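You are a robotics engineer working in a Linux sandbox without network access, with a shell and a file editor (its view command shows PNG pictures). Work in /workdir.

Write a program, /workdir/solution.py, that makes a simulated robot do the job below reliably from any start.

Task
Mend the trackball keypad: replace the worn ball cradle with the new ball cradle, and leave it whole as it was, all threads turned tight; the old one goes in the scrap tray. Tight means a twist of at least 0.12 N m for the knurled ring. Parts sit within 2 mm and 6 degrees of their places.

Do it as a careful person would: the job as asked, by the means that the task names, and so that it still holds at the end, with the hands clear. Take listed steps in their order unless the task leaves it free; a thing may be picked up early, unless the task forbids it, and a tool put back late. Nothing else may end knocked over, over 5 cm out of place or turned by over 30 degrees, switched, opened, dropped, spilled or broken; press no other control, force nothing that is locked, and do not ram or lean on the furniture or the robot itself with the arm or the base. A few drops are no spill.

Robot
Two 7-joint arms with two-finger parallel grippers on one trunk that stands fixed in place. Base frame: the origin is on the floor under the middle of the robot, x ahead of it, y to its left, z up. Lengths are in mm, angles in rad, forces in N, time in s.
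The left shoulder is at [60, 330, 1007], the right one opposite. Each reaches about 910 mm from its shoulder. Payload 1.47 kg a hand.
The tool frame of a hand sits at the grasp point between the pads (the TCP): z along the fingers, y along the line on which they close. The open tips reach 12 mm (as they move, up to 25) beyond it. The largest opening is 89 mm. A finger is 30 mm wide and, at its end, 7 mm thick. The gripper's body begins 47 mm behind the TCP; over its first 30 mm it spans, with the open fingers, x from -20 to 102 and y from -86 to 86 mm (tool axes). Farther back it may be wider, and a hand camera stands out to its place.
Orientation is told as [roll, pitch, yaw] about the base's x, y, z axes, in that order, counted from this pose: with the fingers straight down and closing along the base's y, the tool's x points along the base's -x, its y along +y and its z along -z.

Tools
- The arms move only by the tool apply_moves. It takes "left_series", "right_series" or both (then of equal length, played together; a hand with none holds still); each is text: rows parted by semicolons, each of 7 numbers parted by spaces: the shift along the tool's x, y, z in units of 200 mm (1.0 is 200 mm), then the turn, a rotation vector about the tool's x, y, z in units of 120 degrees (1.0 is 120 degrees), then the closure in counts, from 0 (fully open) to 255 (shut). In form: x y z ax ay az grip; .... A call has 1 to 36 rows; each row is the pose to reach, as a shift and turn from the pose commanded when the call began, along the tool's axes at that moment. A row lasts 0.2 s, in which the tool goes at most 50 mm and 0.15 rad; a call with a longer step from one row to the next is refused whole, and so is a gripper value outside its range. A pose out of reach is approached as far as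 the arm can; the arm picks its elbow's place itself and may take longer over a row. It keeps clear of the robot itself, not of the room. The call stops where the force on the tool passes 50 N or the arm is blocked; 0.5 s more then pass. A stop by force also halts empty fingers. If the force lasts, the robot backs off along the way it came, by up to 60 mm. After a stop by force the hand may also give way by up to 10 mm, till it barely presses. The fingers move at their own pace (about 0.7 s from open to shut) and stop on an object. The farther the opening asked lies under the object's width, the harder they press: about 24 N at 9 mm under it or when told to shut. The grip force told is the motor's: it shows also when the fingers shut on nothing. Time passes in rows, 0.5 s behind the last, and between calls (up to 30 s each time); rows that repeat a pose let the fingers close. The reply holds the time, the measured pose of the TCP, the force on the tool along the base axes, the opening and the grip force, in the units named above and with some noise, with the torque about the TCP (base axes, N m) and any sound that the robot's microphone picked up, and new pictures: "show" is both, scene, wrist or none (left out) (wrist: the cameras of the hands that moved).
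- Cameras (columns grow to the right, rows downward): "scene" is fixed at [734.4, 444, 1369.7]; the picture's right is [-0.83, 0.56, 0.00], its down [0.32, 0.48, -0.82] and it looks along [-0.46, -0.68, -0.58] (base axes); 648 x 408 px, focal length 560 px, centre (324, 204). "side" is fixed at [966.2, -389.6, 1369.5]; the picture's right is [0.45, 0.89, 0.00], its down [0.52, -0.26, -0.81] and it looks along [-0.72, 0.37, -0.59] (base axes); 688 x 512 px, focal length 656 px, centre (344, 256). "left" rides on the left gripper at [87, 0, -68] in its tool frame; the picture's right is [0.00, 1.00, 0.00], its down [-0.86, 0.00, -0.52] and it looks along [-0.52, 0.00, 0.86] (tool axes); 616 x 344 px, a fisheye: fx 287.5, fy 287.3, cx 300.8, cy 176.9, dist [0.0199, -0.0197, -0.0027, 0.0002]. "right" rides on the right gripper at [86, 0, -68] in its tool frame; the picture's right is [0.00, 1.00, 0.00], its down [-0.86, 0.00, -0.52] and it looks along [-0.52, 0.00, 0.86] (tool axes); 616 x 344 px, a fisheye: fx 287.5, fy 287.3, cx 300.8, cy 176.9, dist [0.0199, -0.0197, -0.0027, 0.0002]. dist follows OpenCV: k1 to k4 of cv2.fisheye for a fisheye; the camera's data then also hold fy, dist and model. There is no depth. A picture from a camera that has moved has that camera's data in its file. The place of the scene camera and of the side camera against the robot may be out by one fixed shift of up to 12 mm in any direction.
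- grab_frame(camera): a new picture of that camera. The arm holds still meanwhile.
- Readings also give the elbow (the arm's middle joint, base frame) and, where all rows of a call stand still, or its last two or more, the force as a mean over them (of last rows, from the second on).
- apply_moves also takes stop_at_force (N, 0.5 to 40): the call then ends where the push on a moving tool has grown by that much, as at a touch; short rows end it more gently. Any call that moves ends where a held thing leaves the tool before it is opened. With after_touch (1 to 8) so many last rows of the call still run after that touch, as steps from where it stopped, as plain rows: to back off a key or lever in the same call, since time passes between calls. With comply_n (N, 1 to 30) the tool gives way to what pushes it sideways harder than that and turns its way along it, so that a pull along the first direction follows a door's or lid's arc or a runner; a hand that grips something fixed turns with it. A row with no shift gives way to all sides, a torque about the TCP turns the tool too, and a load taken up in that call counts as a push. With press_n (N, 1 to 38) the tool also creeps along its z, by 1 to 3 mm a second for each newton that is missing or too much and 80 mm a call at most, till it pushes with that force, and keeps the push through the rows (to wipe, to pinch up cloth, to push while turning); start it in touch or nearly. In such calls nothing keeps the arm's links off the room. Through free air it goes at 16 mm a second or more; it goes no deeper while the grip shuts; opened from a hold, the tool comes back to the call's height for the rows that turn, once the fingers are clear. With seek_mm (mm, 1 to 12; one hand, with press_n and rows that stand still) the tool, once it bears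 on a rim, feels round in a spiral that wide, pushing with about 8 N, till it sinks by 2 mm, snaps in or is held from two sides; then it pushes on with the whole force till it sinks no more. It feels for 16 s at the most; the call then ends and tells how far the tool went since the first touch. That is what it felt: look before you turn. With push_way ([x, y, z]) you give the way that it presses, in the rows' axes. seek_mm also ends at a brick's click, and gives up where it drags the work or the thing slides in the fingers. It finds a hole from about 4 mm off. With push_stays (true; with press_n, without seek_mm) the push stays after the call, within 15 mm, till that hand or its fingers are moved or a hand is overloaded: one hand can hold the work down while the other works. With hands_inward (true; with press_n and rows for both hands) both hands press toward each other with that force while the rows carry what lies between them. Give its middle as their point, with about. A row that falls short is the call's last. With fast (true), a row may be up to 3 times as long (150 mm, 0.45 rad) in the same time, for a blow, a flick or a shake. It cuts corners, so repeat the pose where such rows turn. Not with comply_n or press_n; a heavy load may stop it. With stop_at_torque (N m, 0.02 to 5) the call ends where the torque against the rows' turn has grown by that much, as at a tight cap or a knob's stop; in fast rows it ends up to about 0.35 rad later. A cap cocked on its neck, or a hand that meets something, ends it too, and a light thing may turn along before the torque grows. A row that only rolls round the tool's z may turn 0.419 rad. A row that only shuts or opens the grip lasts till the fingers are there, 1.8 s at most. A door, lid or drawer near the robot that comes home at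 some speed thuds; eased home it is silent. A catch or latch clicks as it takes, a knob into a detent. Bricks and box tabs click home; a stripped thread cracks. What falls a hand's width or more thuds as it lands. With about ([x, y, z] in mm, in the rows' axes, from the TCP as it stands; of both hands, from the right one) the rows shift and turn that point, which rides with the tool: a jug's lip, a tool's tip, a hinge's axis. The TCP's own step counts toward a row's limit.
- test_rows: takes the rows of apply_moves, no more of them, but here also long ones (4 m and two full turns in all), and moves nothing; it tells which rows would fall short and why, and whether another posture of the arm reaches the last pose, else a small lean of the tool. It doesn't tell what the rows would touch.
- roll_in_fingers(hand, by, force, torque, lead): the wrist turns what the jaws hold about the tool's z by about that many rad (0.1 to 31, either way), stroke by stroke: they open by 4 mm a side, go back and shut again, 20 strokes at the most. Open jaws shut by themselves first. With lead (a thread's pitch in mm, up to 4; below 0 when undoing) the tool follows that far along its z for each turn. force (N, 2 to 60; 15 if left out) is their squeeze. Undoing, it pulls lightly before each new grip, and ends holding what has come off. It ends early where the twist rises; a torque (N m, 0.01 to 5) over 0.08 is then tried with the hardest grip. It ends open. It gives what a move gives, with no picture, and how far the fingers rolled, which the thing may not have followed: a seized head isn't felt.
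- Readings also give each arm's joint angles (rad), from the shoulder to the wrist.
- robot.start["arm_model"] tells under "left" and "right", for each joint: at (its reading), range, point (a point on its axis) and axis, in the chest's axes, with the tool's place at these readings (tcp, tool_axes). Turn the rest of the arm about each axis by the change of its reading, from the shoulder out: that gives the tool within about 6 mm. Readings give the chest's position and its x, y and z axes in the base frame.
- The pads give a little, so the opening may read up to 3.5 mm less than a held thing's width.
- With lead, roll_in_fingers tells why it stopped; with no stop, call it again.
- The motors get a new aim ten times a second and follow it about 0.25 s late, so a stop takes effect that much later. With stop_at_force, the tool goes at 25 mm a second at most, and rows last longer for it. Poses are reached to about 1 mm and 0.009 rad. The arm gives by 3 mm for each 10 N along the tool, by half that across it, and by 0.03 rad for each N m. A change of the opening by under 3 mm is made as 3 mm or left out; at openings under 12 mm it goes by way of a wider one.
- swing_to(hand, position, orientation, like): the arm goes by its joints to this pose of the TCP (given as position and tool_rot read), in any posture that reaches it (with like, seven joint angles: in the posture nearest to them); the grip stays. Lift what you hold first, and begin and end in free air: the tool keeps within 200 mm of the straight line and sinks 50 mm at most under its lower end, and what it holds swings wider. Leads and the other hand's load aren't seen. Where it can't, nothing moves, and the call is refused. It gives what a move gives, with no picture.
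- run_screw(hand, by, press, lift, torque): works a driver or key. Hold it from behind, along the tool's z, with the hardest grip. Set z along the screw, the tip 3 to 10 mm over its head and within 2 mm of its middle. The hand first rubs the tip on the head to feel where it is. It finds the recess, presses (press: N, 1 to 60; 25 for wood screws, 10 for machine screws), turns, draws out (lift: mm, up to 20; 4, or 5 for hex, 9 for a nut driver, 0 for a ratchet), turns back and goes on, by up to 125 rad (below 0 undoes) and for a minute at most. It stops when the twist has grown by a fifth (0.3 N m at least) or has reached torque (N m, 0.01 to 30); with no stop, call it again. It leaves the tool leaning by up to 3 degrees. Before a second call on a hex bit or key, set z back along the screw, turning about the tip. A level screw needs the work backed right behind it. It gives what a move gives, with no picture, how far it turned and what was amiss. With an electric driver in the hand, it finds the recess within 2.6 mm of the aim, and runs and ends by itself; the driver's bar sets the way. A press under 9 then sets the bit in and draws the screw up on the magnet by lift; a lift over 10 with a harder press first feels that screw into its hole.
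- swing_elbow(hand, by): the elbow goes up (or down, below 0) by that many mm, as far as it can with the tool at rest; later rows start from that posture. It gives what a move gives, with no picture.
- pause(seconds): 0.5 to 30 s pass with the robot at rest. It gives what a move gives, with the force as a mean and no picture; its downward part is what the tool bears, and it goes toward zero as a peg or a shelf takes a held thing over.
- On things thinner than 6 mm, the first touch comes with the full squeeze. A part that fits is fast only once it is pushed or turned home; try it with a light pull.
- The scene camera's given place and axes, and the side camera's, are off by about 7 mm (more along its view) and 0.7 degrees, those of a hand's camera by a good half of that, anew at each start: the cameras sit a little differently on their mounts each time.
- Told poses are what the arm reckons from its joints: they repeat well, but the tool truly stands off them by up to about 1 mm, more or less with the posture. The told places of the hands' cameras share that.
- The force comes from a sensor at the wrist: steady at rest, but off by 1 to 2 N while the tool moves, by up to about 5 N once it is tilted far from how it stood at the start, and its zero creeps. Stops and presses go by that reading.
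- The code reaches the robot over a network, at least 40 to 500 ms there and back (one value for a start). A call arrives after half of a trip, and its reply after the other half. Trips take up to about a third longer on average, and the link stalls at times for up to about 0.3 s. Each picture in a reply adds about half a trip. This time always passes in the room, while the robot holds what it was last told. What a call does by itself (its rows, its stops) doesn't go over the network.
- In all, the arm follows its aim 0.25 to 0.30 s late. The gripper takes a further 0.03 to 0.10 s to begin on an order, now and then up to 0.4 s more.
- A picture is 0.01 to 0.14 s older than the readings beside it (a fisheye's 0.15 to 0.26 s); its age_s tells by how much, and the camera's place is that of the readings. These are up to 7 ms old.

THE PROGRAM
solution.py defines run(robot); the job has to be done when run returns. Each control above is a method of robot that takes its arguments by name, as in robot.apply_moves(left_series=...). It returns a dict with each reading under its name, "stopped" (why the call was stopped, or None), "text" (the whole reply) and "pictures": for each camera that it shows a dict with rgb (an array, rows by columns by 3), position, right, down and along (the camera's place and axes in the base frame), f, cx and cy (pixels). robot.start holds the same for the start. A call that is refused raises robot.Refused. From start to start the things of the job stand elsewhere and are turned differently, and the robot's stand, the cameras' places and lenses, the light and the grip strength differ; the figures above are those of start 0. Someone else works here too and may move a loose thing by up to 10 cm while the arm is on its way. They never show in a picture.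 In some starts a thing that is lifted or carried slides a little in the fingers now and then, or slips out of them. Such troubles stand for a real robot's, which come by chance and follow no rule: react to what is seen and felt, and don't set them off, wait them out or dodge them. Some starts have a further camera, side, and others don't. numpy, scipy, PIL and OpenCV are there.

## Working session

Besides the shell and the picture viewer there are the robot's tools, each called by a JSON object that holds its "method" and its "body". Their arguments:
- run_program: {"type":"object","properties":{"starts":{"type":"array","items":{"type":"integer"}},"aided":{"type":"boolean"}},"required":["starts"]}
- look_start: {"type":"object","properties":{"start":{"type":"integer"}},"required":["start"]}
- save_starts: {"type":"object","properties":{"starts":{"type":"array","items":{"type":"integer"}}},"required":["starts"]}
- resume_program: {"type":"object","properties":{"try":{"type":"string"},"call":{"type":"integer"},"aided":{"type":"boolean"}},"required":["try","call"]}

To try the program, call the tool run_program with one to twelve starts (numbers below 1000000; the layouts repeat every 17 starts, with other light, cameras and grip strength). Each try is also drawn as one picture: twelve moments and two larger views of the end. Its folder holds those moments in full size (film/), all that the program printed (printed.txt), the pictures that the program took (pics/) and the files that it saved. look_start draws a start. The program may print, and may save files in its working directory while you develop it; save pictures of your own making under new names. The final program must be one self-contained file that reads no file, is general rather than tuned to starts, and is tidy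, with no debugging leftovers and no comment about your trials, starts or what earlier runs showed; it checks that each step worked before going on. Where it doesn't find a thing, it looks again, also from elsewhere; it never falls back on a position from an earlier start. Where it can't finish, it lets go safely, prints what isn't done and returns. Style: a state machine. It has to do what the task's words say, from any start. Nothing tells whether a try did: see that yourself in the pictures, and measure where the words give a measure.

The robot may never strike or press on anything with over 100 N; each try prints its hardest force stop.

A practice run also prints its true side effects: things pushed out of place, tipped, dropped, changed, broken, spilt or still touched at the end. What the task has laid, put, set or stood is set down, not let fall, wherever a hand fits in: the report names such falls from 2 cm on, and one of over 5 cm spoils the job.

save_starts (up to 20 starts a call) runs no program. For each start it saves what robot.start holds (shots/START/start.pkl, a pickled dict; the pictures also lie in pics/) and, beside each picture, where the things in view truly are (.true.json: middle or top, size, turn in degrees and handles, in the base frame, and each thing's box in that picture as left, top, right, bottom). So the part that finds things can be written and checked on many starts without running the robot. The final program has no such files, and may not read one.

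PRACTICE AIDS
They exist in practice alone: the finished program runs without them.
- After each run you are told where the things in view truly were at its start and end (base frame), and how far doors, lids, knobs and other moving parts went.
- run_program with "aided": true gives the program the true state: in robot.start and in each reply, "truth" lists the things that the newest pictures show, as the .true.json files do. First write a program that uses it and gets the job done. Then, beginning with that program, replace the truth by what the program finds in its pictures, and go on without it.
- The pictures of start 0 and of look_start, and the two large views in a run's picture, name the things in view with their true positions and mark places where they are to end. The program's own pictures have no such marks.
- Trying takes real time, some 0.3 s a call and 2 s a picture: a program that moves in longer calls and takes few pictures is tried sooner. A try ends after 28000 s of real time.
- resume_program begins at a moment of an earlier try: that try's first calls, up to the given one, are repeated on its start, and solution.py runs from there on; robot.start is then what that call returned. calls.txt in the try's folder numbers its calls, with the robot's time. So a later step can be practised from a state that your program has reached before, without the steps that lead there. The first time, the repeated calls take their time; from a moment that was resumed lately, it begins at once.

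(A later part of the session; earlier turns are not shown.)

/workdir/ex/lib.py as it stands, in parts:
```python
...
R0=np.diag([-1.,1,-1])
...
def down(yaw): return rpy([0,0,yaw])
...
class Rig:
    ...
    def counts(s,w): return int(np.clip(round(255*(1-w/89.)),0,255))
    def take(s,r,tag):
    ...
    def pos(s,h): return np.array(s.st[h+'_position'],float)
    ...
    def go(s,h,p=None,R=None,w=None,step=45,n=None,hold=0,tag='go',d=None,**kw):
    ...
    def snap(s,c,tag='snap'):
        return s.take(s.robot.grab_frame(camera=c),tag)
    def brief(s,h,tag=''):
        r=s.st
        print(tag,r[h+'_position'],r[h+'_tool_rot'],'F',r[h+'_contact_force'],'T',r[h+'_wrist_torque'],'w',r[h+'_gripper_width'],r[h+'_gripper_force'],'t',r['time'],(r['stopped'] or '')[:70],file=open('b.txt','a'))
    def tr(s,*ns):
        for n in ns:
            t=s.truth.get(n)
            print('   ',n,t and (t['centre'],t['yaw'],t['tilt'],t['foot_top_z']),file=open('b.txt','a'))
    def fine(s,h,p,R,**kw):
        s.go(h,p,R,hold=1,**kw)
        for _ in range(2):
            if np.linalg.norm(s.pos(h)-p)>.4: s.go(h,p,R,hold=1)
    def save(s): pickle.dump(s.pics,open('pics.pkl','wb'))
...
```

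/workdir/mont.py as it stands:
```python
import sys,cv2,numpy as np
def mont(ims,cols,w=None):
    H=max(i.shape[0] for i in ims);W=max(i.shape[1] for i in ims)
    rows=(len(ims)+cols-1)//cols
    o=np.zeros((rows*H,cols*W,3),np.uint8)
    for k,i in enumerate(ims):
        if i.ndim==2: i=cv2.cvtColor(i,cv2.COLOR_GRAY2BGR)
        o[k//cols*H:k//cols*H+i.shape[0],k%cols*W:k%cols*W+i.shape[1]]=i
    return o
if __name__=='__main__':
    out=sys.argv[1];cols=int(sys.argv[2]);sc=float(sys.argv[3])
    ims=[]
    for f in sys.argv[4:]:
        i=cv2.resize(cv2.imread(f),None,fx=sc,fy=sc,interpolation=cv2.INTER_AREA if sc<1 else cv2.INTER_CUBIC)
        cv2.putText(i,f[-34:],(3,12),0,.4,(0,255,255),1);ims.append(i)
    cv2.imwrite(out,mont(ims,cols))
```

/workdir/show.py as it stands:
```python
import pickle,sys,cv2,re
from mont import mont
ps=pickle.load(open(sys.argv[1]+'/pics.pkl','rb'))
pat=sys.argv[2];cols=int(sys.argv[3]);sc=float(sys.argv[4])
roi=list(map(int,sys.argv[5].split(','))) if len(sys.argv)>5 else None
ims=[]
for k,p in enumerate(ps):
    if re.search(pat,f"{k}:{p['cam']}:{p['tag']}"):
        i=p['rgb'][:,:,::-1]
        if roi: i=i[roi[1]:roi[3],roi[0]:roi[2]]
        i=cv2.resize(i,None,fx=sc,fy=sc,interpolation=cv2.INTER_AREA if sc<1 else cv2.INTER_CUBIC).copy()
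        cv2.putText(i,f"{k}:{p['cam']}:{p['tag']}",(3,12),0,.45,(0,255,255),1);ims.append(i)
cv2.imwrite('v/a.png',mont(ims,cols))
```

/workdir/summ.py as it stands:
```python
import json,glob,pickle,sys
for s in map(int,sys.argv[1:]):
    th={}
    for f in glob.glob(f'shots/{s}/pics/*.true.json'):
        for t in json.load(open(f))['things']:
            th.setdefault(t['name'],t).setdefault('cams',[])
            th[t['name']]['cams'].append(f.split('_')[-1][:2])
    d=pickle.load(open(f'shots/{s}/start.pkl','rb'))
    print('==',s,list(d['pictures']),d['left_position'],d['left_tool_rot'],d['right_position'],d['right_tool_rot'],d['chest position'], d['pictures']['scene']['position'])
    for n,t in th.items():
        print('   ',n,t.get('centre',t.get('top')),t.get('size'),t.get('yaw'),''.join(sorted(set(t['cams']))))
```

View /workdir/v/a.png

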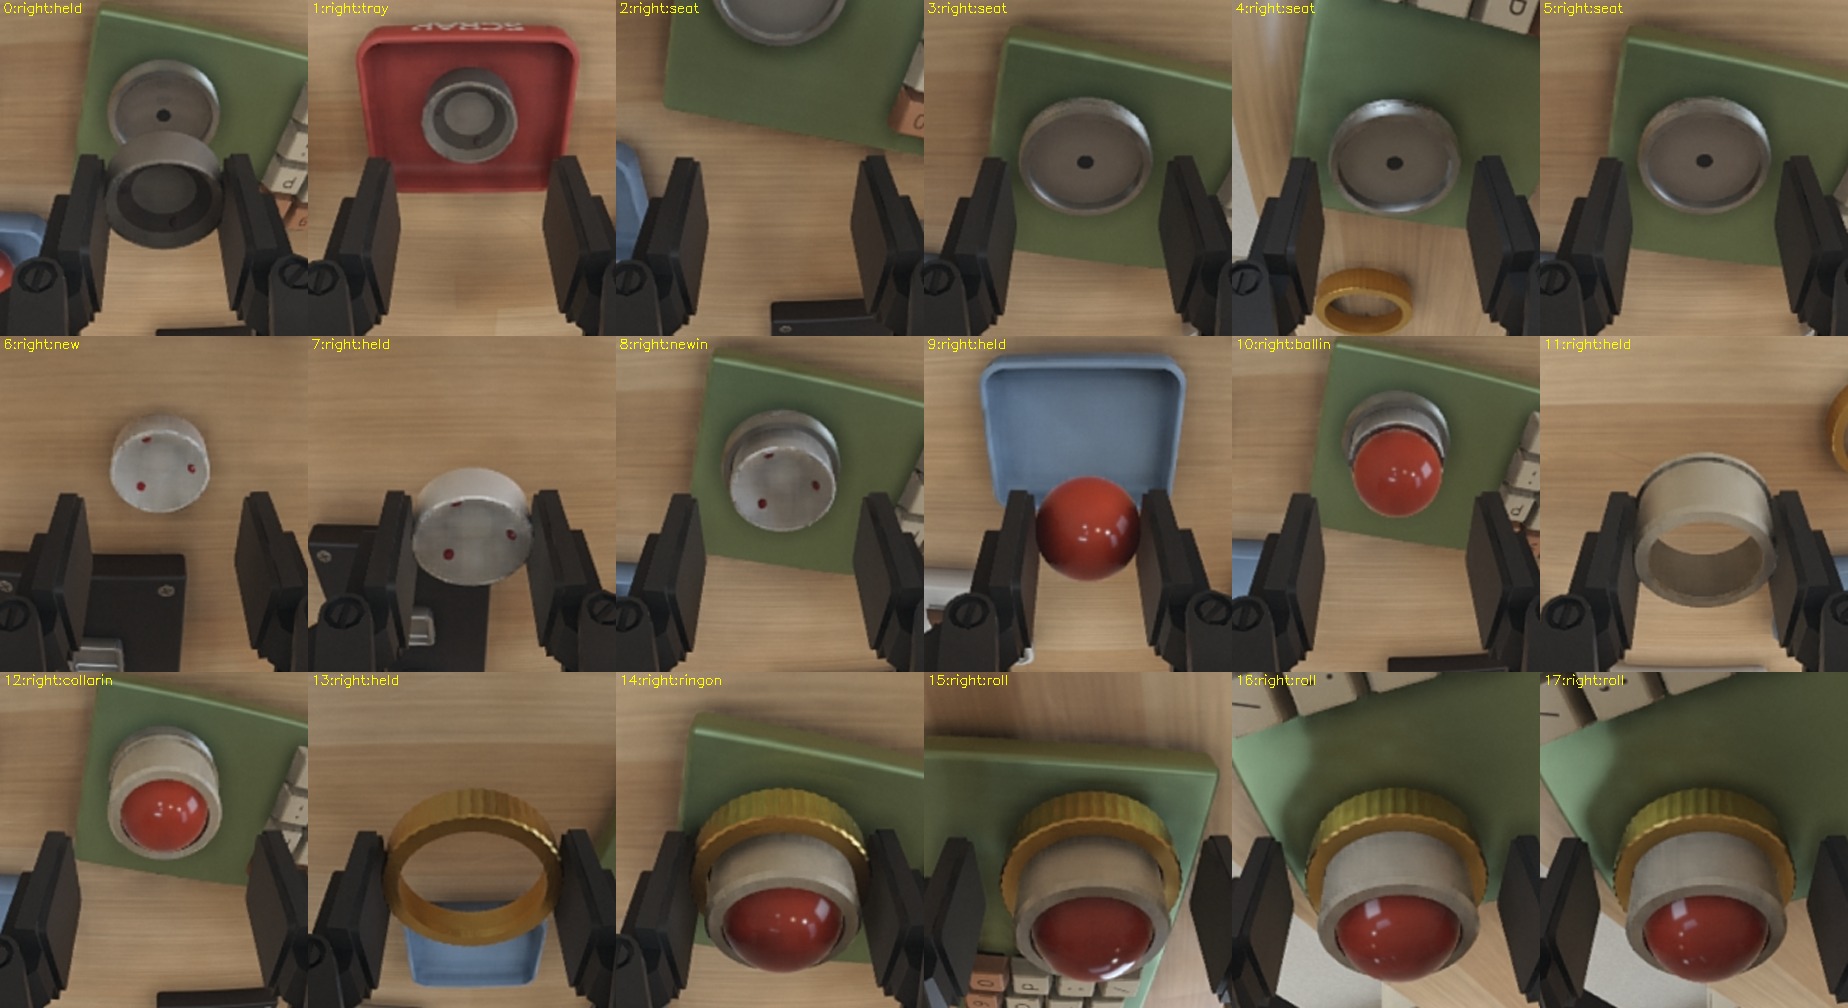

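```bash
cd /workdir
cat > geo.py <<'E'
import numpy as np, cv2, pickle
from scipy.spatial.transform import Rotation as Rot
from scipy.optimize import least_squares, minimize
from mont import mont
class V:
    def __init__(s,p,m=np.zeros(6)):
        s.p=p; s.set(m)
        lab=cv2.cvtColor(p['rgb'].astype(np.float32)/255,cv2.COLOR_RGB2Lab)
        lab=cv2.GaussianBlur(lab,(0,0),.7)
        s.gx=cv2.Sobel(lab,cv2.CV_32F,1,0)/8; s.gy=cv2.Sobel(lab,cv2.CV_32F,0,1)/8
    def set(s,m):
        p=s.p;A=np.array([p['right'],p['down'],p['along']]).T
        s.A=A@Rot.from_rotvec(m[3:]).as_matrix(); s.c=np.array(p['position'])+A@m[:3]
    def proj(s,P):
        q=(P-s.c)@s.A; r=np.hypot(q[...,0],q[...,1])+1e-9; t=np.arctan2(r,q[...,2]);k=s.p['dist'];t2=t*t
        d=t*(1+t2*(k[0]+t2*(k[1]+t2*(k[2]+t2*k[3]))))/r
        return np.stack([s.p['cx']+s.p['f']*d*q[...,0],s.p['cy']+s.p['fy']*d*q[...,1]],-1)
    def samp(s,im,uv):
        sh=uv.shape[:-1];u=uv.reshape(-1,sh[-1],2).astype(np.float32)
        return cv2.remap(im,u,None,cv2.INTER_CUBIC).reshape(*sh,-1)
    def arc(s,c,r,z,a0,a1,n=60):
        az=np.arctan2(s.c[1]-c[1],s.c[0]-c[0])
        h=np.radians(np.linspace(a0,a1,n//2)); a=az+np.r_[-h[::-1],h]
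        P=np.c_[c[0]+r*np.cos(a),c[1]+r*np.sin(a),np.full(len(a),z)];T=np.c_[-np.sin(a),np.cos(a),0*a]
        return P,T
    def sph(s,c,r,a0,a1,n=60):
        d=c-s.c;L=np.linalg.norm(d);d/=L;e=np.cross(d,[0,0,1.]);e/=np.linalg.norm(e);f=np.cross(d,e)
        h=np.radians(np.linspace(a0,a1,n//2)); a=np.r_[-h[::-1],h][:,None]
        return c-d*r*r/L+r*np.sqrt(1-r*r/L/L)*(f*np.cos(a)+e*np.sin(a)), -f*np.sin(a)+e*np.cos(a)
    def edge(s,P,T):
        u=s.proj(P);t=s.proj(P+.1*T)-u;t/=np.linalg.norm(t,axis=-1,keepdims=True)
        return np.linalg.norm(s.samp(s.gx,u)*t[...,1:]-s.samp(s.gy,u)*t[...,:1],axis=-1)
def load(r): return pickle.load(open(f'runs/{r}/pics.pkl','rb'))
E
cat > t1.py <<'E'
from geo import *
ps=[p for p in load('003_start0') if p['cam']=='right' and p['tag']!='start']
vs=[V(p) for p in ps]
def cont(v,c): 
    L=[v.sph(np.array([*c,844.]),17,110,180),v.arc(c,21.3,850.5,100,180),v.arc(c,27.4,818,0,70),v.arc(c,27.4,832,90,110,10)]
    return np.vstack([l[0] for l in L]),np.vstack([l[1] for l in L])
m=np.zeros(6);c0=np.array([468,-185.])
for it in range(3):
    U=[]
    for v in vs:
        v.set(m)
        f=lambda c:-np.sqrt(v.edge(*cont(v,c))).mean()
        g=[c0+[i,j] for i in np.arange(-8,8.1,1) for j in np.arange(-8,8.1,1)] if it==0 else [c0+[i,j] for i in(-1,0,1) for j in(-1,0,1)]
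        b=min(g,key=f); r=minimize(f,b,method='Nelder-Mead',options=dict(initial_simplex=b+np.array([[0,0],[.5,0],[0,.5]]),xatol=.02))
        U.append(v.proj(np.array([*r.x,840.])))
        if it!=1: print(v.p['tag'],r.x.round(2),round(r.fun,2))
    def res(x):
        o=[]
        for v,u in zip(vs,U): v.set(x[:6]); o+=list(v.proj(np.array([*x[6:],840.]))-u)
        return np.r_[o,x[:3]/4*.3,x[3:6]/.007*.3]
    r=least_squares(res,np.r_[m,c0],x_scale=[1,1,1,.01,.01,.01,1,1]);m=r.x[:6];c0=r.x[6:];print(m[:3].round(2),np.degrees(m[3:]).round(2),c0.round(2),np.std(r.fun))
np.save('m0.npy',m)
E
python3 t1.py
```

```text
hi [ 464.09 -181.35] -2.4
ball930_0.00 [ 462.08 -182.33] -2.12
ball930_-0.78 [ 465.01 -177.92] -2.04
ball930_-1.57 [ 470.93 -177.03] -1.91
ball930_0.78 [ 462.5  -187.67] -2.16
ball930_1.57 [ 464.37 -190.12] -2.23
ball930_0.00 [ 461.97 -182.18] -2.27
ball890_0.00 [ 460.59 -181.91] -2.0
ball890_-0.78 [ 463.99 -177.24] -1.76
ball890_-1.57 [ 472.04 -176.47] -1.87
ball890_0.78 [ 461.48 -188.96] -2.09
ball890_1.57 [ 463.09 -191.69] -2.21
ball890_0.00 [ 459.97 -182.2 ] -2.01
[-2.36  8.14 -4.99] [ 0.47 -0.06  0.08] [ 468.88 -184.58] 0.5744979313733789
[-2.58  5.18 -4.51] [0.08 0.   0.12] [ 468.65 -184.46] 0.4226030732072916
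hi [ 468.75 -183.59] -2.67
ball930_0.00 [ 468.98 -184.81] -2.47
ball930_-0.78 [ 468.27 -184.41] -2.31
ball930_-1.57 [ 468.43 -184.05] -2.19
ball930_0.78 [ 468.89 -184.77] -2.47
ball930_1.57 [ 468.84 -184.58] -2.74
ball930_0.00 [ 468.75 -184.65] -2.67
ball890_0.00 [ 469.11 -184.37] -2.46
ball890_-0.78 [ 468.43 -184.42] -2.08
ball890_-1.57 [ 468.91 -184.45] -2.25
ball890_0.78 [ 468.73 -184.55] -2.55
ball890_1.57 [ 467.99 -184.68] -2.7
ball890_0.00 [ 468.44 -184.51] -2.51
[-2.63  5.28 -4.59] [0.09 0.02 0.14] [ 468.68 -184.49] 0.42368621235745957
```

```bash
cd /workdir; cat > t2.py <<'E'
from geo import *
m=np.load('m0.npy')
a=load('003_start0');b=load('006_start0');c=load('007_start0')
A=[V(p,m) for p in a if p['cam']=='right' and p['tag']!='start']
S={'asm':(A[7],(468.7,-184.5),[(27.4,818),(27.4,832.3),(21.3,850.5),(17.5,850.5)]),
'ring':(V(b[3],m),(451,-300),[(27.4,800),(27.4,814.3),(22,814.3)]),
'collar':(V(b[10],m),(451,-390),[(23,800),(21.3,824.6),(17.5,824.6)]),
'ball':(V(b[11],m),(467.6,-185.8),[(23,818),(23,826),(18.8,838)]),
'worn':(V(b[17],m),(467.6,-185.8),[(23,818),(23,826),(18.8,838),(17,838)]),
'seat':(V(c[3],m),(467.6,-185.8),[(23,818),(23,826),(19.5,826),(2,822)]),
'new':(V(c[6],m),(619,-103),[(18.8,800),(18.8,816)]),
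'newin':(V(c[8],m),(467.6,-185.8),[(23,818),(23,826),(18.8,838)]),}
ims=[]
for k,(v,xy,cs) in S.items():
    u0=v.proj(np.array([*xy,np.mean([z for r,z in cs])]))-[56,60];K=4
    M=np.array([[K,0,-u0[0]*K],[0,K,-u0[1]*K]])
    im=cv2.warpAffine(v.p['rgb'][:,:,::-1].copy(),M,(112*K,120*K),flags=cv2.INTER_CUBIC)
    im=np.clip(im*1.3,0,255).astype(np.uint8)
    for r,z in cs:
        for u in (v.proj(v.arc(xy,r,z,4,176,40)[0])-u0)*K: cv2.circle(im,tuple(np.round(u).astype(int)),1,(255,255,0),-1)
    cv2.putText(im,k,(3,12),0,.5,(0,255,255),1);ims.append(im)
cv2.imwrite('v/a.png',mont(ims,4))
E
python3 t2.py
```

```text
(no output)
```

View /workdir/v/a.png

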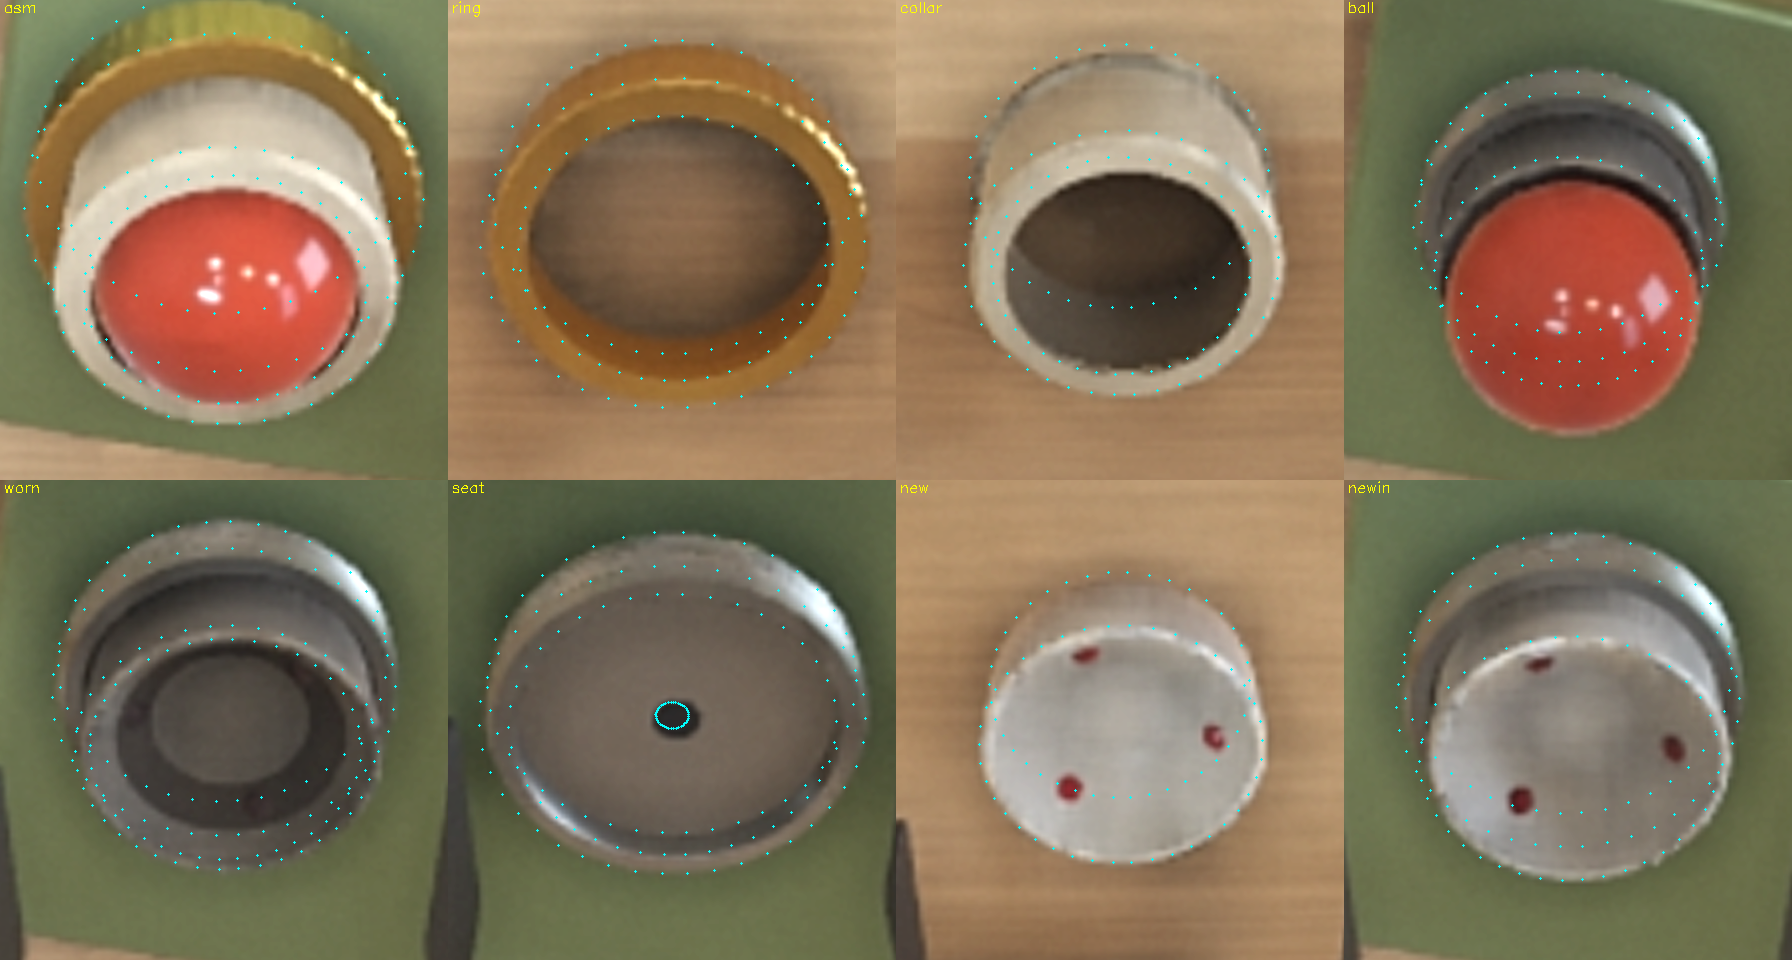

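```bash
cd /workdir; cat > ex/e6.py <<'E'
def main(g,robot):
    h='right'
    g.go(h,[470,-300,900],down(0),hold=1)
    p0=g.pos(h);cmd=np.zeros(3)
    f=open('b.txt','a')
    def mv(d,n=1,hold=0,**kw):
        nonlocal cmd
        d=np.array(d,float);t=R0.T@d/200
        rows=[np.r_[t*k/n,0,0,0] for k in list(range(1,n+1))+[n]*hold]
        g.take(robot.apply_moves(right_series=';'.join(' '.join('%.5f'%v for v in r)+' 0' for r in rows),**kw),'mv')
        cmd=cmd+d
        print(d,n,hold,kw,(g.pos(h)-p0-cmd).round(1),g.st['right_tool_rot'],file=f)
    for i in range(3): mv([0,0,0])
    for i in range(5): mv([.2,0,0])
    for i in range(5): mv([-.2,0,0])
    for i in range(3): mv([0,.4,0])
    for i in range(3): mv([0,-.4,0])
    for i in range(5): mv([0,0,-4],4)
    for i in range(3): mv([0,0,-8],8,stop_at_force=3)
    mv([0,0,40],1);mv([0,0,0],1,3);mv([40,0,0],1,3);mv([-40,0,0],1,3);mv([0,40,0],1,3);mv([0,-40,0],1,3);mv([0,40,0],8,0);mv([0,-40,0],8,0)
    f.close()
E
cat ex/lib.py ex/e6.py > solution.py; grep -n "" runs/007_start0/calls.txt | sed -n '98,190p' | grep -v apply_moves | cut -d: -f2 | tr '\n' ';'
```

```text
104 183.1 s grab_frame;113 194.7 s grab_frame;115 197.1 s grab_frame;117 198.6 s grab_frame;119 202.2 s grab_frame;121 205.8 s grab_frame;123 207.8 s grab_frame;131 216.5 s grab_frame;139 227.4 s grab_frame;147 236.0 s grab_frame;156 247.1 s grab_frame;164 257.1 s grab_frame;173 270.2 s grab_frame;179 276.6 s grab_frame;184 287.7 s grab_frame;185 308.4 s roll_in_fingers;186 308.5 s grab_frame;187 342.0 s roll_in_fingers;188 342.1 s grab_frame;189 353.9 s roll_in_fingers;190 354.1 s grab_frame;
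```

{"method": "run_program", "body": {"starts": [0]}}

```text
start 0: the program ran to its end; ended at 46 s after 36 calls; force stops 0; side effects: none; picture: runs/008_start0/film.png
truly, at the start (base frame, mm): trackball keypad middle [493.0, -129.0, 814.0], turned -102.0 degrees; ball cradle middle [619.0, -103.0, 808.0], turned -157.0 degrees; tracking ball middle [468.0, -185.0, 844.0], turned -102.0 degrees; ball collar middle [468.0, -185.0, 838.0], turned -102.0 degrees; knurled ring middle [468.0, -185.0, 825.0], turned -102.0 degrees; scrap tray inside top [485.0, 55.0, 804.0], turned -90.0 degrees; scrap tray middle [485.0, 55.0, 809.0], turned -90.0 degrees; electric screwdriver middle [545.0, 157.0, 808.0], turned -10.0 degrees; water jug middle [550.0, 340.0, 884.0], turned 90.0 degrees; switch opener lever middle [751.0, -140.0, 1016.0], turned to 60.0 degrees (shut 60.0, open 0.0); parts dish middle [580.0, -295.0, 809.0], turned -90.0 degrees; dummy spring middle [485.0, -495.0, 814.0], turned -90.0 degrees; rechargeable battery middle [770.0, 107.0, 811.0], turned -90.0 degrees; rechargeable battery middle [772.0, 70.0, 811.0], turned -91.0 degrees; battery tray middle [770.0, 70.0, 810.0], turned -90.0 degrees; rechargeable battery middle [770.0, 34.0, 811.0], turned -90.0 degrees
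truly, at the end (base frame, mm): trackball keypad middle [493.0, -129.0, 814.0], turned -102.0 degrees; ball cradle middle [619.0, -103.0, 808.0], turned -157.0 degrees; tracking ball middle [468.0, -185.0, 844.0], turned -102.0 degrees; ball collar middle [468.0, -185.0, 838.0], turned -102.0 degrees; knurled ring middle [468.0, -185.0, 825.0], turned -102.0 degrees; scrap tray inside top [485.0, 55.0, 804.0], turned -90.0 degrees; parts dish middle [580.0, -295.0, 809.0], turned -90.0 degrees; dummy spring middle [485.0, -495.0, 814.0], turned -90.0 degrees; scrap tray middle [485.0, 55.0, 809.0], turned -90.0 degrees; electric screwdriver middle [545.0, 157.0, 808.0], turned -10.0 degrees; contact leaf middle [585.0, -531.0, 819.0], turned -90.0 degrees; keyboard switch middle [720.0, -359.0, 812.0], turned -84.0 degrees; keyboard switch middle [721.0, -395.0, 812.0], turned -89.0 degrees; giant switch housing middle [485.0, -575.0, 812.0], turned -87.0 degrees; keyboard switch middle [718.0, -430.0, 812.0], turned -98.0 degrees; slotted holder middle [585.0, -555.0, 806.0], turned -90.0 degrees
truly, parts that move: switch opener lever turns from 60 (shut) to 0 (open) degrees: 60 at the start, 60 to 60 on the way, 60 at the end
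```

```bash
cd /workdir; d=$(ls -d runs/* | tail -1); cat $d/b.txt
```

```text
[0. 0. 0.] 1 0 {} [0.1 0.  0.3] [0.0, 0.0, 0.0]
[0. 0. 0.] 1 0 {} [ 0.2 -0.1  0.3] [0.0, 0.0, 0.0]
[0. 0. 0.] 1 0 {} [0.2 0.  0.3] [0.0, 0.0, 0.0]
[0.2 0.  0. ] 1 0 {} [ 0.5 -0.4  0.3] [0.0, 0.0, 0.0]
[0.2 0.  0. ] 1 0 {} [ 0.3 -0.3  0.3] [0.0, 0.0, 0.0]
[0.2 0.  0. ] 1 0 {} [ 0.1 -0.3  0.3] [0.0, 0.0, 0.0]
[0.2 0.  0. ] 1 0 {} [0.5 0.1 0.2] [0.0, 0.0, -0.002]
[0.2 0.  0. ] 1 0 {} [0.2 0.2 0.2] [0.0, 0.0, 0.0]
[-0.2  0.   0. ] 1 0 {} [0.5 0.2 0.2] [0.0, 0.0, 0.0]
[-0.2  0.   0. ] 1 0 {} [0.7 0.2 0.2] [0.0, 0.0, 0.0]
[-0.2  0.   0. ] 1 0 {} [0.8 0.2 0.2] [0.0, 0.0, 0.0]
[-0.2  0.   0. ] 1 0 {} [ 0.8 -0.4  0.3] [0.0, 0.0, 0.0]
[-0.2  0.   0. ] 1 0 {} [ 1.  -0.4  0.3] [0.0, 0.0, 0.0]
[0.  0.4 0. ] 1 0 {} [-0.  -0.3  0.1] [0.0, 0.0, 0.0]
[0.  0.4 0. ] 1 0 {} [0.7 0.1 0. ] [0.0, 0.0, 0.0]
[0.  0.4 0. ] 1 0 {} [ 0.6 -0.2  0. ] [0.0, 0.0, 0.0]
[ 0.  -0.4  0. ] 1 0 {} [0.6 0.2 0. ] [0.0, 0.0, 0.0]
[ 0.  -0.4  0. ] 1 0 {} [0.6 0.6 0. ] [0.0, 0.0, 0.0]
[ 0.  -0.4  0. ] 1 0 {} [-0.1  0.1  0.2] [0.0, 0.0, 0.0]
[ 0.  0. -4.] 4 0 {} [ 0.1 -0.  -0.3] [0.0, 0.0, 0.0]
[ 0.  0. -4.] 4 0 {} [0.3 0.1 0.1] [0.0, 0.0, 0.0]
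[ 0.  0. -4.] 4 0 {} [0.9 0.1 0. ] [0.0, 0.0, 0.0]
[ 0.  0. -4.] 4 0 {} [0.8 0.2 0.7] [0.0, 0.0, 0.0]
[ 0.  0. -4.] 4 0 {} [0.6 0.1 0.4] [0.0, 0.0, 0.0]
[ 0.  0. -8.] 8 0 {'stop_at_force': 3} [ 0.5 -0.   0.1] [0.0, 0.0, 0.0]
[ 0.  0. -8.] 8 0 {'stop_at_force': 3} [0.6 0.3 0.1] [0.0, 0.0, 0.0]
[ 0.  0. -8.] 8 0 {'stop_at_force': 3} [0.6 0.3 0.2] [0.0, 0.0, 0.0]
[ 0.  0. 40.] 1 0 {} [-0.  -0.  -0.3] [0.002, -0.002, 0.0]
[0. 0. 0.] 1 3 {} [-0.   0.2  0.5] [0.0, 0.0, 0.0]
[40.  0.  0.] 1 3 {} [ 0.4 -0.1 -0.3] [0.0, 0.0, 0.0]
[-40.   0.   0.] 1 3 {} [ 0.3 -0.5 -0.2] [0.0, 0.0, -0.002]
[ 0. 40.  0.] 1 3 {} [0.4 0.3 0.5] [0.0, 0.0, 0.0]
[  0. -40.   0.] 1 3 {} [ 0.4  0.4 -0.3] [0.0, 0.0, 0.0]
[ 0. 40.  0.] 8 0 {} [ 0.7  0.5 -0.2] [0.0, 0.0, -0.002]
[  0. -40.   0.] 8 0 {} [ 1.2 -0.2  0.2] [0.0, 0.0, 0.0]
```

```bash
cd /workdir; cat > ex/e7.py <<'E'
def put(g,h,xy,z,w,up=6,f=2):
    g.go(h,[xy[0],xy[1],g.pos(h)[2]],down(0)); g.fine(h,[xy[0],xy[1],z+up],down(0))
    g.go(h,d=[0,0,-up-4],n=up+4,stop_at_force=f); g.brief(h,'down')
    g.go(h,w=w,hold=2); g.go(h,d=[0,0,60])
def pick(g,h,xy,z,wo,wc,up):
    g.go(h,[xy[0],xy[1],max(g.pos(h)[2],880)],down(0),w=wo);g.fine(h,[xy[0],xy[1],z],down(0)); g.go(h,w=wc,hold=1)
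    g.go(h,[xy[0],xy[1],up],hold=1)
def tol(g,h,z,up,name):
    for o in ([1,0],[-1,0],[0,2],[0,-2],[3,0],[-3,0]):
        g.snap(h); c=np.array(g.truth['trackball keypad']['centre'][:2])+[-25,-56]
        g.go(h,[c[0]+o[0],c[1]+o[1],g.pos(h)[2]],down(0))
        g.fine(h,[c[0]+o[0],c[1]+o[1],z+up],down(0))
        g.go(h,d=[0,0,-up-3],n=(up+3)//2,stop_at_force=4); g.snap(h)
        t=g.truth[name];k=g.truth['trackball keypad']
        print(name,o,g.pos(h)-[*c,z],g.st[h+'_contact_force'],t['centre'],t['tilt'],k['centre'],k['yaw'],file=open('b.txt','a'))
        g.go(h,d=[0,0,z+up-g.pos(h)[2]])
    g.snap(h); return np.array(g.truth['trackball keypad']['centre'][:2])+[-25,-56]
def main(g,robot):
    h='right'; g.grip[h]=g.counts(30); np.set_printoptions(precision=1,suppress=True)
    N=('knurled ring','ball collar','tracking ball','worn ball cradle','ball cradle','trackball keypad')
    c=tol(g,h,852,10,N[4])
    put(g,h,c,852,50,up=10,f=4)
    pick(g,h,(580,-294),843,48,28,895)
    put(g,h,c,866,48)
    pick(g,h,(451,-390),831,56,36,900)
    c=tol(g,h,857,30,N[1])
    put(g,h,c,857,56,up=16,f=4)
    pick(g,h,(451,-300),824,68,48,895)
    c=tol(g,h,846,34,N[0])
    g.fine(h,[*c,878],down(.3)); g.go(h,d=[0,0,-36],n=18,stop_at_force=4); g.brief(h,'ringdown')
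    z=g.pos(h)[2]
    for i in range(12):
        z-=.45
        g.go(h,[*c,z],down(-1.1),n=6,stop_at_torque=.1); g.brief(h,'turn'); st=g.st['stopped']
        if st: break
        g.go(h,w=64); g.go(h,[*c,z],down(.3),n=4); g.go(h,w=48)
    g.snap(h); g.tr(N[0],N[5])
    for i in range(8):
        g.go(h,R=down(g.st[h+'_tool_rot'][2]-.06),n=2); g.snap(h);g.brief(h,'tight'); g.tr(N[0],N[5])
E
cat ex/lib.py ex/e7.py > solution.py
```

```text
(no output)
```

{"method": "resume_program", "body": {"try": "007_start0", "call": 130, "aided": true}}

```text
start 0: the program ran to its end; ended at 486 s after 230 calls; force stops 0; side effects: track ring is still touched; picture: runs/009_start0/film.png
truly, at the start (base frame, mm): trackball keypad middle [493.0, -129.0, 814.0], turned -102.0 degrees; ball cradle middle [619.0, -103.0, 808.0], turned -157.0 degrees; tracking ball middle [468.0, -185.0, 844.0], turned -102.0 degrees; ball collar middle [468.0, -185.0, 838.0], turned -102.0 degrees; knurled ring middle [468.0, -185.0, 825.0], turned -102.0 degrees; scrap tray inside top [485.0, 55.0, 804.0], turned -90.0 degrees; scrap tray middle [485.0, 55.0, 809.0], turned -90.0 degrees; electric screwdriver middle [545.0, 157.0, 808.0], turned -10.0 degrees; water jug middle [550.0, 340.0, 884.0], turned 90.0 degrees; switch opener lever middle [751.0, -140.0, 1016.0], turned to 60.0 degrees (shut 60.0, open 0.0); parts dish middle [580.0, -295.0, 809.0], turned -90.0 degrees; dummy spring middle [485.0, -495.0, 814.0], turned -90.0 degrees; rechargeable battery middle [770.0, 107.0, 811.0], turned -90.0 degrees; rechargeable battery middle [772.0, 70.0, 811.0], turned -91.0 degrees; battery tray middle [770.0, 70.0, 810.0], turned -90.0 degrees; rechargeable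 battery middle [770.0, 34.0, 811.0], turned -90.0 degrees
truly, at the end (base frame, mm): trackball keypad middle [491.0, -128.0, 814.0], turned -105.0 degrees; ball cradle middle [463.0, -183.0, 830.0], turned -159.0 degrees; tracking ball middle [463.0, -183.0, 844.0], turned -93.0 degrees; ball collar middle [464.0, -183.0, 838.0], turned -102.0 degrees; knurled ring middle [463.0, -183.0, 825.0], turned -78.0 degrees; worn ball cradle middle [485.0, 55.0, 812.0], turned -103.0 degrees; scrap tray inside top [485.0, 55.0, 804.0], turned -90.0 degrees; parts dish middle [580.0, -295.0, 809.0], turned -90.0 degrees; scrap tray middle [485.0, 55.0, 809.0], turned -90.0 degrees; water jug middle [550.0, 340.0, 884.0], turned 90.0 degrees; dummy spring middle [485.0, -495.0, 814.0], turned -90.0 degrees; keyboard switch middle [720.0, -359.0, 812.0], turned -84.0 degrees; switch opener middle [760.0, -140.0, 866.0], turned -90.0 degrees; keyboard switch middle [721.0, -395.0, 812.0], turned -89.0 degrees; electric screwdriver middle [545.0, 157.0, 808.0], turned -10.0 degrees; switch opener lever middle [751.0, -140.0, 1016.0], turned to 60.0 degrees (shut 60.0, open 0.0)
truly, parts that move: switch opener lever turns from 60 (shut) to 0 (open) degrees: 60 at the start, 60 to 60 on the way, 60 at the end
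```

```bash
cd /workdir; d=$(ls -d runs/* | tail -1); cut -c1-140 $d/b.txt | grep -v ^down | sed 's/\.0,/,/g'
```

```text
ball cradle [1, 0] [ 1.4 -1.   3.9] [-0.1, 0.5, -0.4] [469, -187, 834.0] 4 [492, -130, 814.0] -103.0
ball cradle [-1, 0] [0.3 0.3 0.1] [-0.2, 0.5, -0.3] [467, -186, 830.0] 0 [492, -130, 814.0] -103.0
ball cradle [0, 2] [-0.7  2.3  3.9] [-0.1, 0.5, -0.4] [466, -184, 834.0] 1 [492, -130, 814.0] -103.0
ball cradle [0, -2] [ 0.4 -1.3  3.9] [-0.6, 1.3, 0.5] [468, -187, 834.0] 2 [492, -130, 814.0] -103.0
ball cradle [3, 0] [ 3.2 -0.5  3.6] [-0.3, 0.3, 0.6] [470, -186, 834.0] 3 [492, -130, 814.0] -103.0
ball cradle [-3, 0] [-2.4  0.2  3.6] [-0.1, 0.6, -0.5] [464, -186, 834.0] 3 [492, -130, 814.0] -103.0
ball collar [1, 0] [ 0.6  0.5 -2.7] [-0.3, 0.3, -0.3] [467, -185, 839.0] 0 [492, -130, 814.0] -103.0
ball collar [-1, 0] [-0.6  0.1  8.5] [-0.2, 0.4, -0.3] [465, -186, 850.0] 0 [492, -130, 814.0] -103.0
ball collar [0, 2] [0.5 1.6 8.8] [-0.2, 0.4, 0.3] [467, -184, 850.0] 0 [492, -130, 814.0] -103.0
ball collar [0, -2] [ 0.4 -1.5  9.1] [0.1, 0.3, 0.6] [467, -187, 850.0] 0 [492, -130, 814.0] -103.0
ball collar [3, 0] [ 3.1 -0.1  9.1] [-0.1, 0.3, 0.4] [469, -186, 850.0] 0 [492, -130, 814.0] -103.0
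ball collar [-3, 0] [-2.6 -0.5  8.7] [0.2, 0.5, 0.8] [463, -186, 850.0] 0 [492, -130, 814.0] -103.0
knurled ring [1, 0] [ 0.8 -0.2 14. ] [-0.1, 0.2, -0.9] [467, -186, 843.0] 10 [492, -130, 814.0] -103.0
knurled ring [-1, 0] [0.2 0.  9.9] [-0.2, 0.2, -1.1] [467, -186, 839.0] 8 [492, -130, 814.0] -103.0
knurled ring [0, 2] [-0.1  1.3  9.2] [0, 0, -0.2] [467, -185, 838.0] 7 [492, -130, 814.0] -103.0
knurled ring [0, -2] [ 0.5 -1.8 20. ] [0.3, 0.3, 0.0] [467, -188, 849.0] 8 [492, -130, 814.0] -103.0
knurled ring [3, 0] [ 2.4 -0.8 19.5] [-0.2, 0.1, -0.9] [469, -186, 849.0] 8 [492, -130, 814.0] -103.0
knurled ring [-3, 0] [-2.4  0.6  8.6] [0.5, -0.3, -0.7] [464, -185, 839.0] 5 [492, -130, 814.0] -103.0
ringdown [467.7, -186.4, 846.8] [0, 0, 0.3] F [-1.7, -1.5, -1.2] T [-0.03, 0.01, -0.01] w 53.9 18.4 t 418.5 stopped in row 17 (right han
turn [466.8, -187.7, 846.8] [0.003, -0.001, -1.11] F [-0.4, -3.3, -0.6] T [-0.02, 0.02, -0.01] w 53.9 18.1 t 420.4 
turn [467, -188.3, 846.7] [-0.002, -0.002, -1.101] F [0.7, -6.6, 3.3] T [-0.04, -0.05, 0.02] w 54.9 19.1 t 425.9 
turn [465.5, -186.4, 845.1] [-0.004, 0, -1.1] F [0.5, -6, 2.0] T [-0.21, 0.14, 0.01] w 53.9 18.8 t 431.9 
turn [465.8, -186.7, 844.9] [0, -0.005, -1.098] F [-3.6, -5.2, 5.4] T [0.03, -0.01, 0.04] w 54.9 19.1 t 437.8 
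turn [465.8, -187.1, 844.4] [-0.003, 0, -1.101] F [-5.7, -1.4, 5.2] T [0.02, 0.11, 0.02] w 54.2 18.9 t 443.7 
turn [465.9, -187.7, 844.1] [0.002, -0.003, -1.101] F [-5.5, 1.9, 2.4] T [0.1, -0.04, 0.02] w 54.9 19.0 t 449.9 
turn [466.4, -188.5, 844.3] [-0.005, 0, -1.099] F [-6, 1.1, 7.0] T [0.06, 0.13, 0.03] w 54.9 19.0 t 456.1 
turn [465.6, -187.4, 842.5] [0, 0.003, -1.096] F [-6.7, 1.7, 4.7] T [0.11, 0.02, 0.02] w 54.2 18.9 t 462.4 
turn [466.5, -190.1, 843.1] [-0.011, -0.004, -1.103] F [-5.8, -3.6, 7.3] T [0.03, 0.09, 0.04] w 54.9 19.6 t 468.4 
turn [465.5, -186.6, 840.7] [0, 0, -0.932] F [0.7, 2.1, -0.4] T [-0.02, -0.07, -0.18] w 53.9 18.4 t 474.9 stopped in row 6 (right hand):
    knurled ring ([463, -183, 825.0], -65, 0, [818, 832.0])
    trackball keypad ([490, -128, 814.0], -105, 0, [800, 828.0])
tight [465.4, -186.7, 840.7] [0.002, -0.002, -0.983] F [2, 2.1, -0.4] T [0.04, 0.02, 0.15] w 53.9 18.6 t 476.1 
    knurled ring ([463, -183, 825.0], -68, 0, [818, 832.0])
    trackball keypad ([490, -128, 814.0], -105, 0, [800, 828.0])
tight [465.2, -186.9, 840.7] [0, 0.005, -1.046] F [-1.2, -0.5, -0.1] T [0.05, -0.1, 0.2] w 53.9 18.4 t 477.5 
    knurled ring ([463, -183, 825.0], -71, 0, [818, 832.0])
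    trackball keypad ([490, -128, 814.0], -105, 0, [800, 828.0])
tight [464.9, -186.8, 840.7] [-0.002, -0.004, -1.103] F [-3.1, -1.2, 1.3] T [0.1, -0.05, 0.22] w 53.9 17.6 t 478.8 
    knurled ring ([463, -183, 825.0], -75, 0, [818, 832.0])
    trackball keypad ([490, -128, 814.0], -105, 0, [800, 828.0])
tight [464.8, -186.9, 840.6] [-0.002, -0.004, -1.157] F [-3, -0.9, 0.6] T [0, -0.03, 0.39] w 53.9 18.5 t 480.1 
    knurled ring ([463, -183, 825.0], -77, 0, [818, 832.0])
    trackball keypad ([490, -128, 814.0], -105, 0, [800, 828.0])
tight [465.3, -188.1, 840.4] [-0.002, 0.003, -1.213] F [-3.4, -2.9, 1.3] T [0.01, 0, 0.55] w 54.2 19.1 t 481.4 
    knurled ring ([463, -183, 825.0], -78, 0, [818, 832.0])
    trackball keypad ([490, -128, 814.0], -105, 0, [800, 828.0])
tight [464.9, -188, 840.2] [0, 0.007, -1.274] F [-3.4, -2, 0.8] T [-0.02, 0.02, 0.45] w 54.9 20.0 t 482.7 
    knurled ring ([463, -183, 825.0], -78, 0, [818, 832.0])
    trackball keypad ([491, -128, 814.0], -105, 0, [800, 828.0])
tight [464.6, -188.6, 840.1] [-0.002, -0.003, -1.339] F [-3.3, -3.7, 1.3] T [0.02, -0.01, 0.4] w 54.9 20.6 t 484.0 
    knurled ring ([463, -183, 825.0], -78, 0, [818, 832.0])
    trackball keypad ([491, -128, 814.0], -105, 0, [800, 828.0])
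tight [463.9, -187.5, 840.0] [-0.003, 0.004, -1.403] F [-3.2, -1.8, -0.5] T [0.01, 0.11, 0.32] w 54.9 20.1 t 485.3 
    knurled ring ([463, -183, 825.0], -78, 0, [818, 832.0])
    trackball keypad ([491, -128, 814.0], -105, 0, [800, 828.0])
```

```bash
cd /workdir
cat > t3.py <<'E'
from geo import *
import json
def ortho(v,c,yaw,hx,hy,z,res=1.):
    X,Y=np.meshgrid(np.arange(-hx,hx,res),np.arange(hy,-hy,-res));a=np.radians(yaw)
    P=np.stack([c[0]+X*np.cos(a)-Y*np.sin(a),c[1]+X*np.sin(a)+Y*np.cos(a),0*X+z],-1)
    return cv2.remap(v.p['rgb'],v.proj(P).astype(np.float32),None,cv2.INTER_CUBIC)
def wood(rgb):
    h=cv2.cvtColor(rgb.astype(np.float32)/255,cv2.COLOR_RGB2HSV)
    m=(h[...,0]>10)&(h[...,0]<55)&(h[...,1]>.24)&(h[...,1]<.6)&(h[...,2]>.3)
    return np.median(rgb[m],0)
def hsv(rgb,P,v):
    n=rgb.astype(np.float32)/wood(rgb).astype(np.float32)*np.float32([.72,.56,.42])
    c=np.median(v.samp(n,v.proj(np.array(P,float))[None])[0],0)
    h=cv2.cvtColor(c[None,None],cv2.COLOR_RGB2HSV)[0,0];return '%3d %.2f %.2f'%tuple(h)
for s in range(0,17,2):
    d=pickle.load(open(f'shots/{s}/start.pkl','rb'))
    for c in ('left','right'):
        v=V(d['pictures'][c]);th={t['name']:t for t in json.load(open(f'shots/{s}/pics/000_{c}.true.json'))['things']}
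        if (c=='left')!=(s%4==0): continue
        o=[]
        for n,z in(('tracking ball',850),('scrap tray',804),('parts dish',804),('ball cradle',812)):
            o.append(hsv(v.p['rgb'],[[th[n]['centre'][0]+i,th[n]['centre'][1]+j,z] for i in(-6,0,6) for j in(-6,0,6)],v))
        k=th['trackball keypad'];a=np.radians(k['yaw'])
        o.append(hsv(v.p['rgb'],[[k['centre'][0]+x*np.cos(a)-y*np.sin(a),k['centre'][1]+x*np.sin(a)+y*np.cos(a),818] for x,y in((30,38),(24,20),(24,-30),(80,38))],v))
        print(s,c,wood(v.p['rgb']),' | '.join(o))
m=np.load('m0.npy');a=load('003_start0');b=load('006_start0');c=load('007_start0')
for nm,p,xy,r,z in(('ring',b[3],(451,-300),25,814),('collar',b[10],(451,-390),19.5,824.5),('hole',b[10],(451,-390),10,824.5),('worn',b[17],(467.6,-185.8),13,835),('seat',c[3],(467.6,-185.8),12,822),('new',c[6],(619,-103),13,815)):
    v=V(p,m);print(nm,wood(p['rgb']),hsv(p['rgb'],v.arc(xy,r,z,0,180)[0],v))
v=V([p for p in a if p['tag']=='hi'][0],m)
im=ortho(v,(493,-129),-102,120,75,818,.3)[:,:,::-1].copy()
for x in range(-100,101,20): cv2.line(im,(int((x+120)/.3),0),(int((x+120)/.3),999),(255,255,0) if x else (0,0,255),1)
for y in range(-60,61,20): cv2.line(im,(0,int((75-y)/.3)),(999,int((75-y)/.3)),(255,255,0) if y else (0,0,255),1)
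v=V(c[6],m);i2=ortho(v,(619,-103),-157,25,25,811,.1)[:,:,::-1]
v=V(b[17],m);i3=np.clip(ortho(v,(467.6,-185.8),-103,25,25,833,.1)[:,:,::-1]*2.5,0,255).astype(np.uint8)
cv2.imwrite('v/a.png',np.hstack([im,i2,i3]))
E
python3 t3.py
```

```text
0 left [160. 133. 100.]   7 0.73 0.65 |   4 0.61 0.69 | 217 0.22 0.66 |  24 0.10 0.74 |  59 0.36 0.40
2 right [128. 102.  77.]   9 0.73 0.72 |   4 0.62 0.64 | 215 0.22 0.58 |  21 0.12 0.69 |  58 0.34 0.39
4 left [159. 127.  96.]  24 0.12 0.22 |   5 0.65 0.63 | 215 0.22 0.59 |  21 0.14 0.58 |  57 0.34 0.40
6 right [166. 137. 105.]   8 0.58 0.70 |   4 0.63 0.62 | 214 0.21 0.64 |  22 0.16 0.64 |  38 0.32 0.56
8 left [183. 151. 118.]   9 0.72 0.79 |   4 0.63 0.67 | 220 0.13 0.47 |  21 0.13 0.67 |  57 0.35 0.43
10 right [169. 141. 107.]   9 0.74 0.62 |   5 0.62 0.68 | 215 0.17 0.61 |  25 0.13 0.74 |  43 0.42 0.46
12 left [161. 138. 109.]   8 0.71 0.82 |   5 0.67 0.63 | 218 0.18 0.64 |  25 0.13 0.71 |  55 0.38 0.40
14 right [149. 119.  90.]  18 0.56 0.68 |   5 0.65 0.61 | 215 0.20 0.68 |  20 0.18 0.67 |  40 0.38 0.41
16 left [191. 157. 126.]   8 0.72 0.81 |   3 0.62 0.65 | 218 0.15 0.55 |  21 0.12 0.72 |  58 0.36 0.41
ring [156. 130. 100.]  29 0.69 0.53
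collar [150. 124.  95.]  30 0.28 0.67
hole [150. 124.  95.]  26 0.43 0.25
worn [152. 127.  97.]  19 0.25 0.20
seat [148. 124.  94.]  23 0.30 0.42
new [146. 119.  89.]  26 0.13 0.64
```

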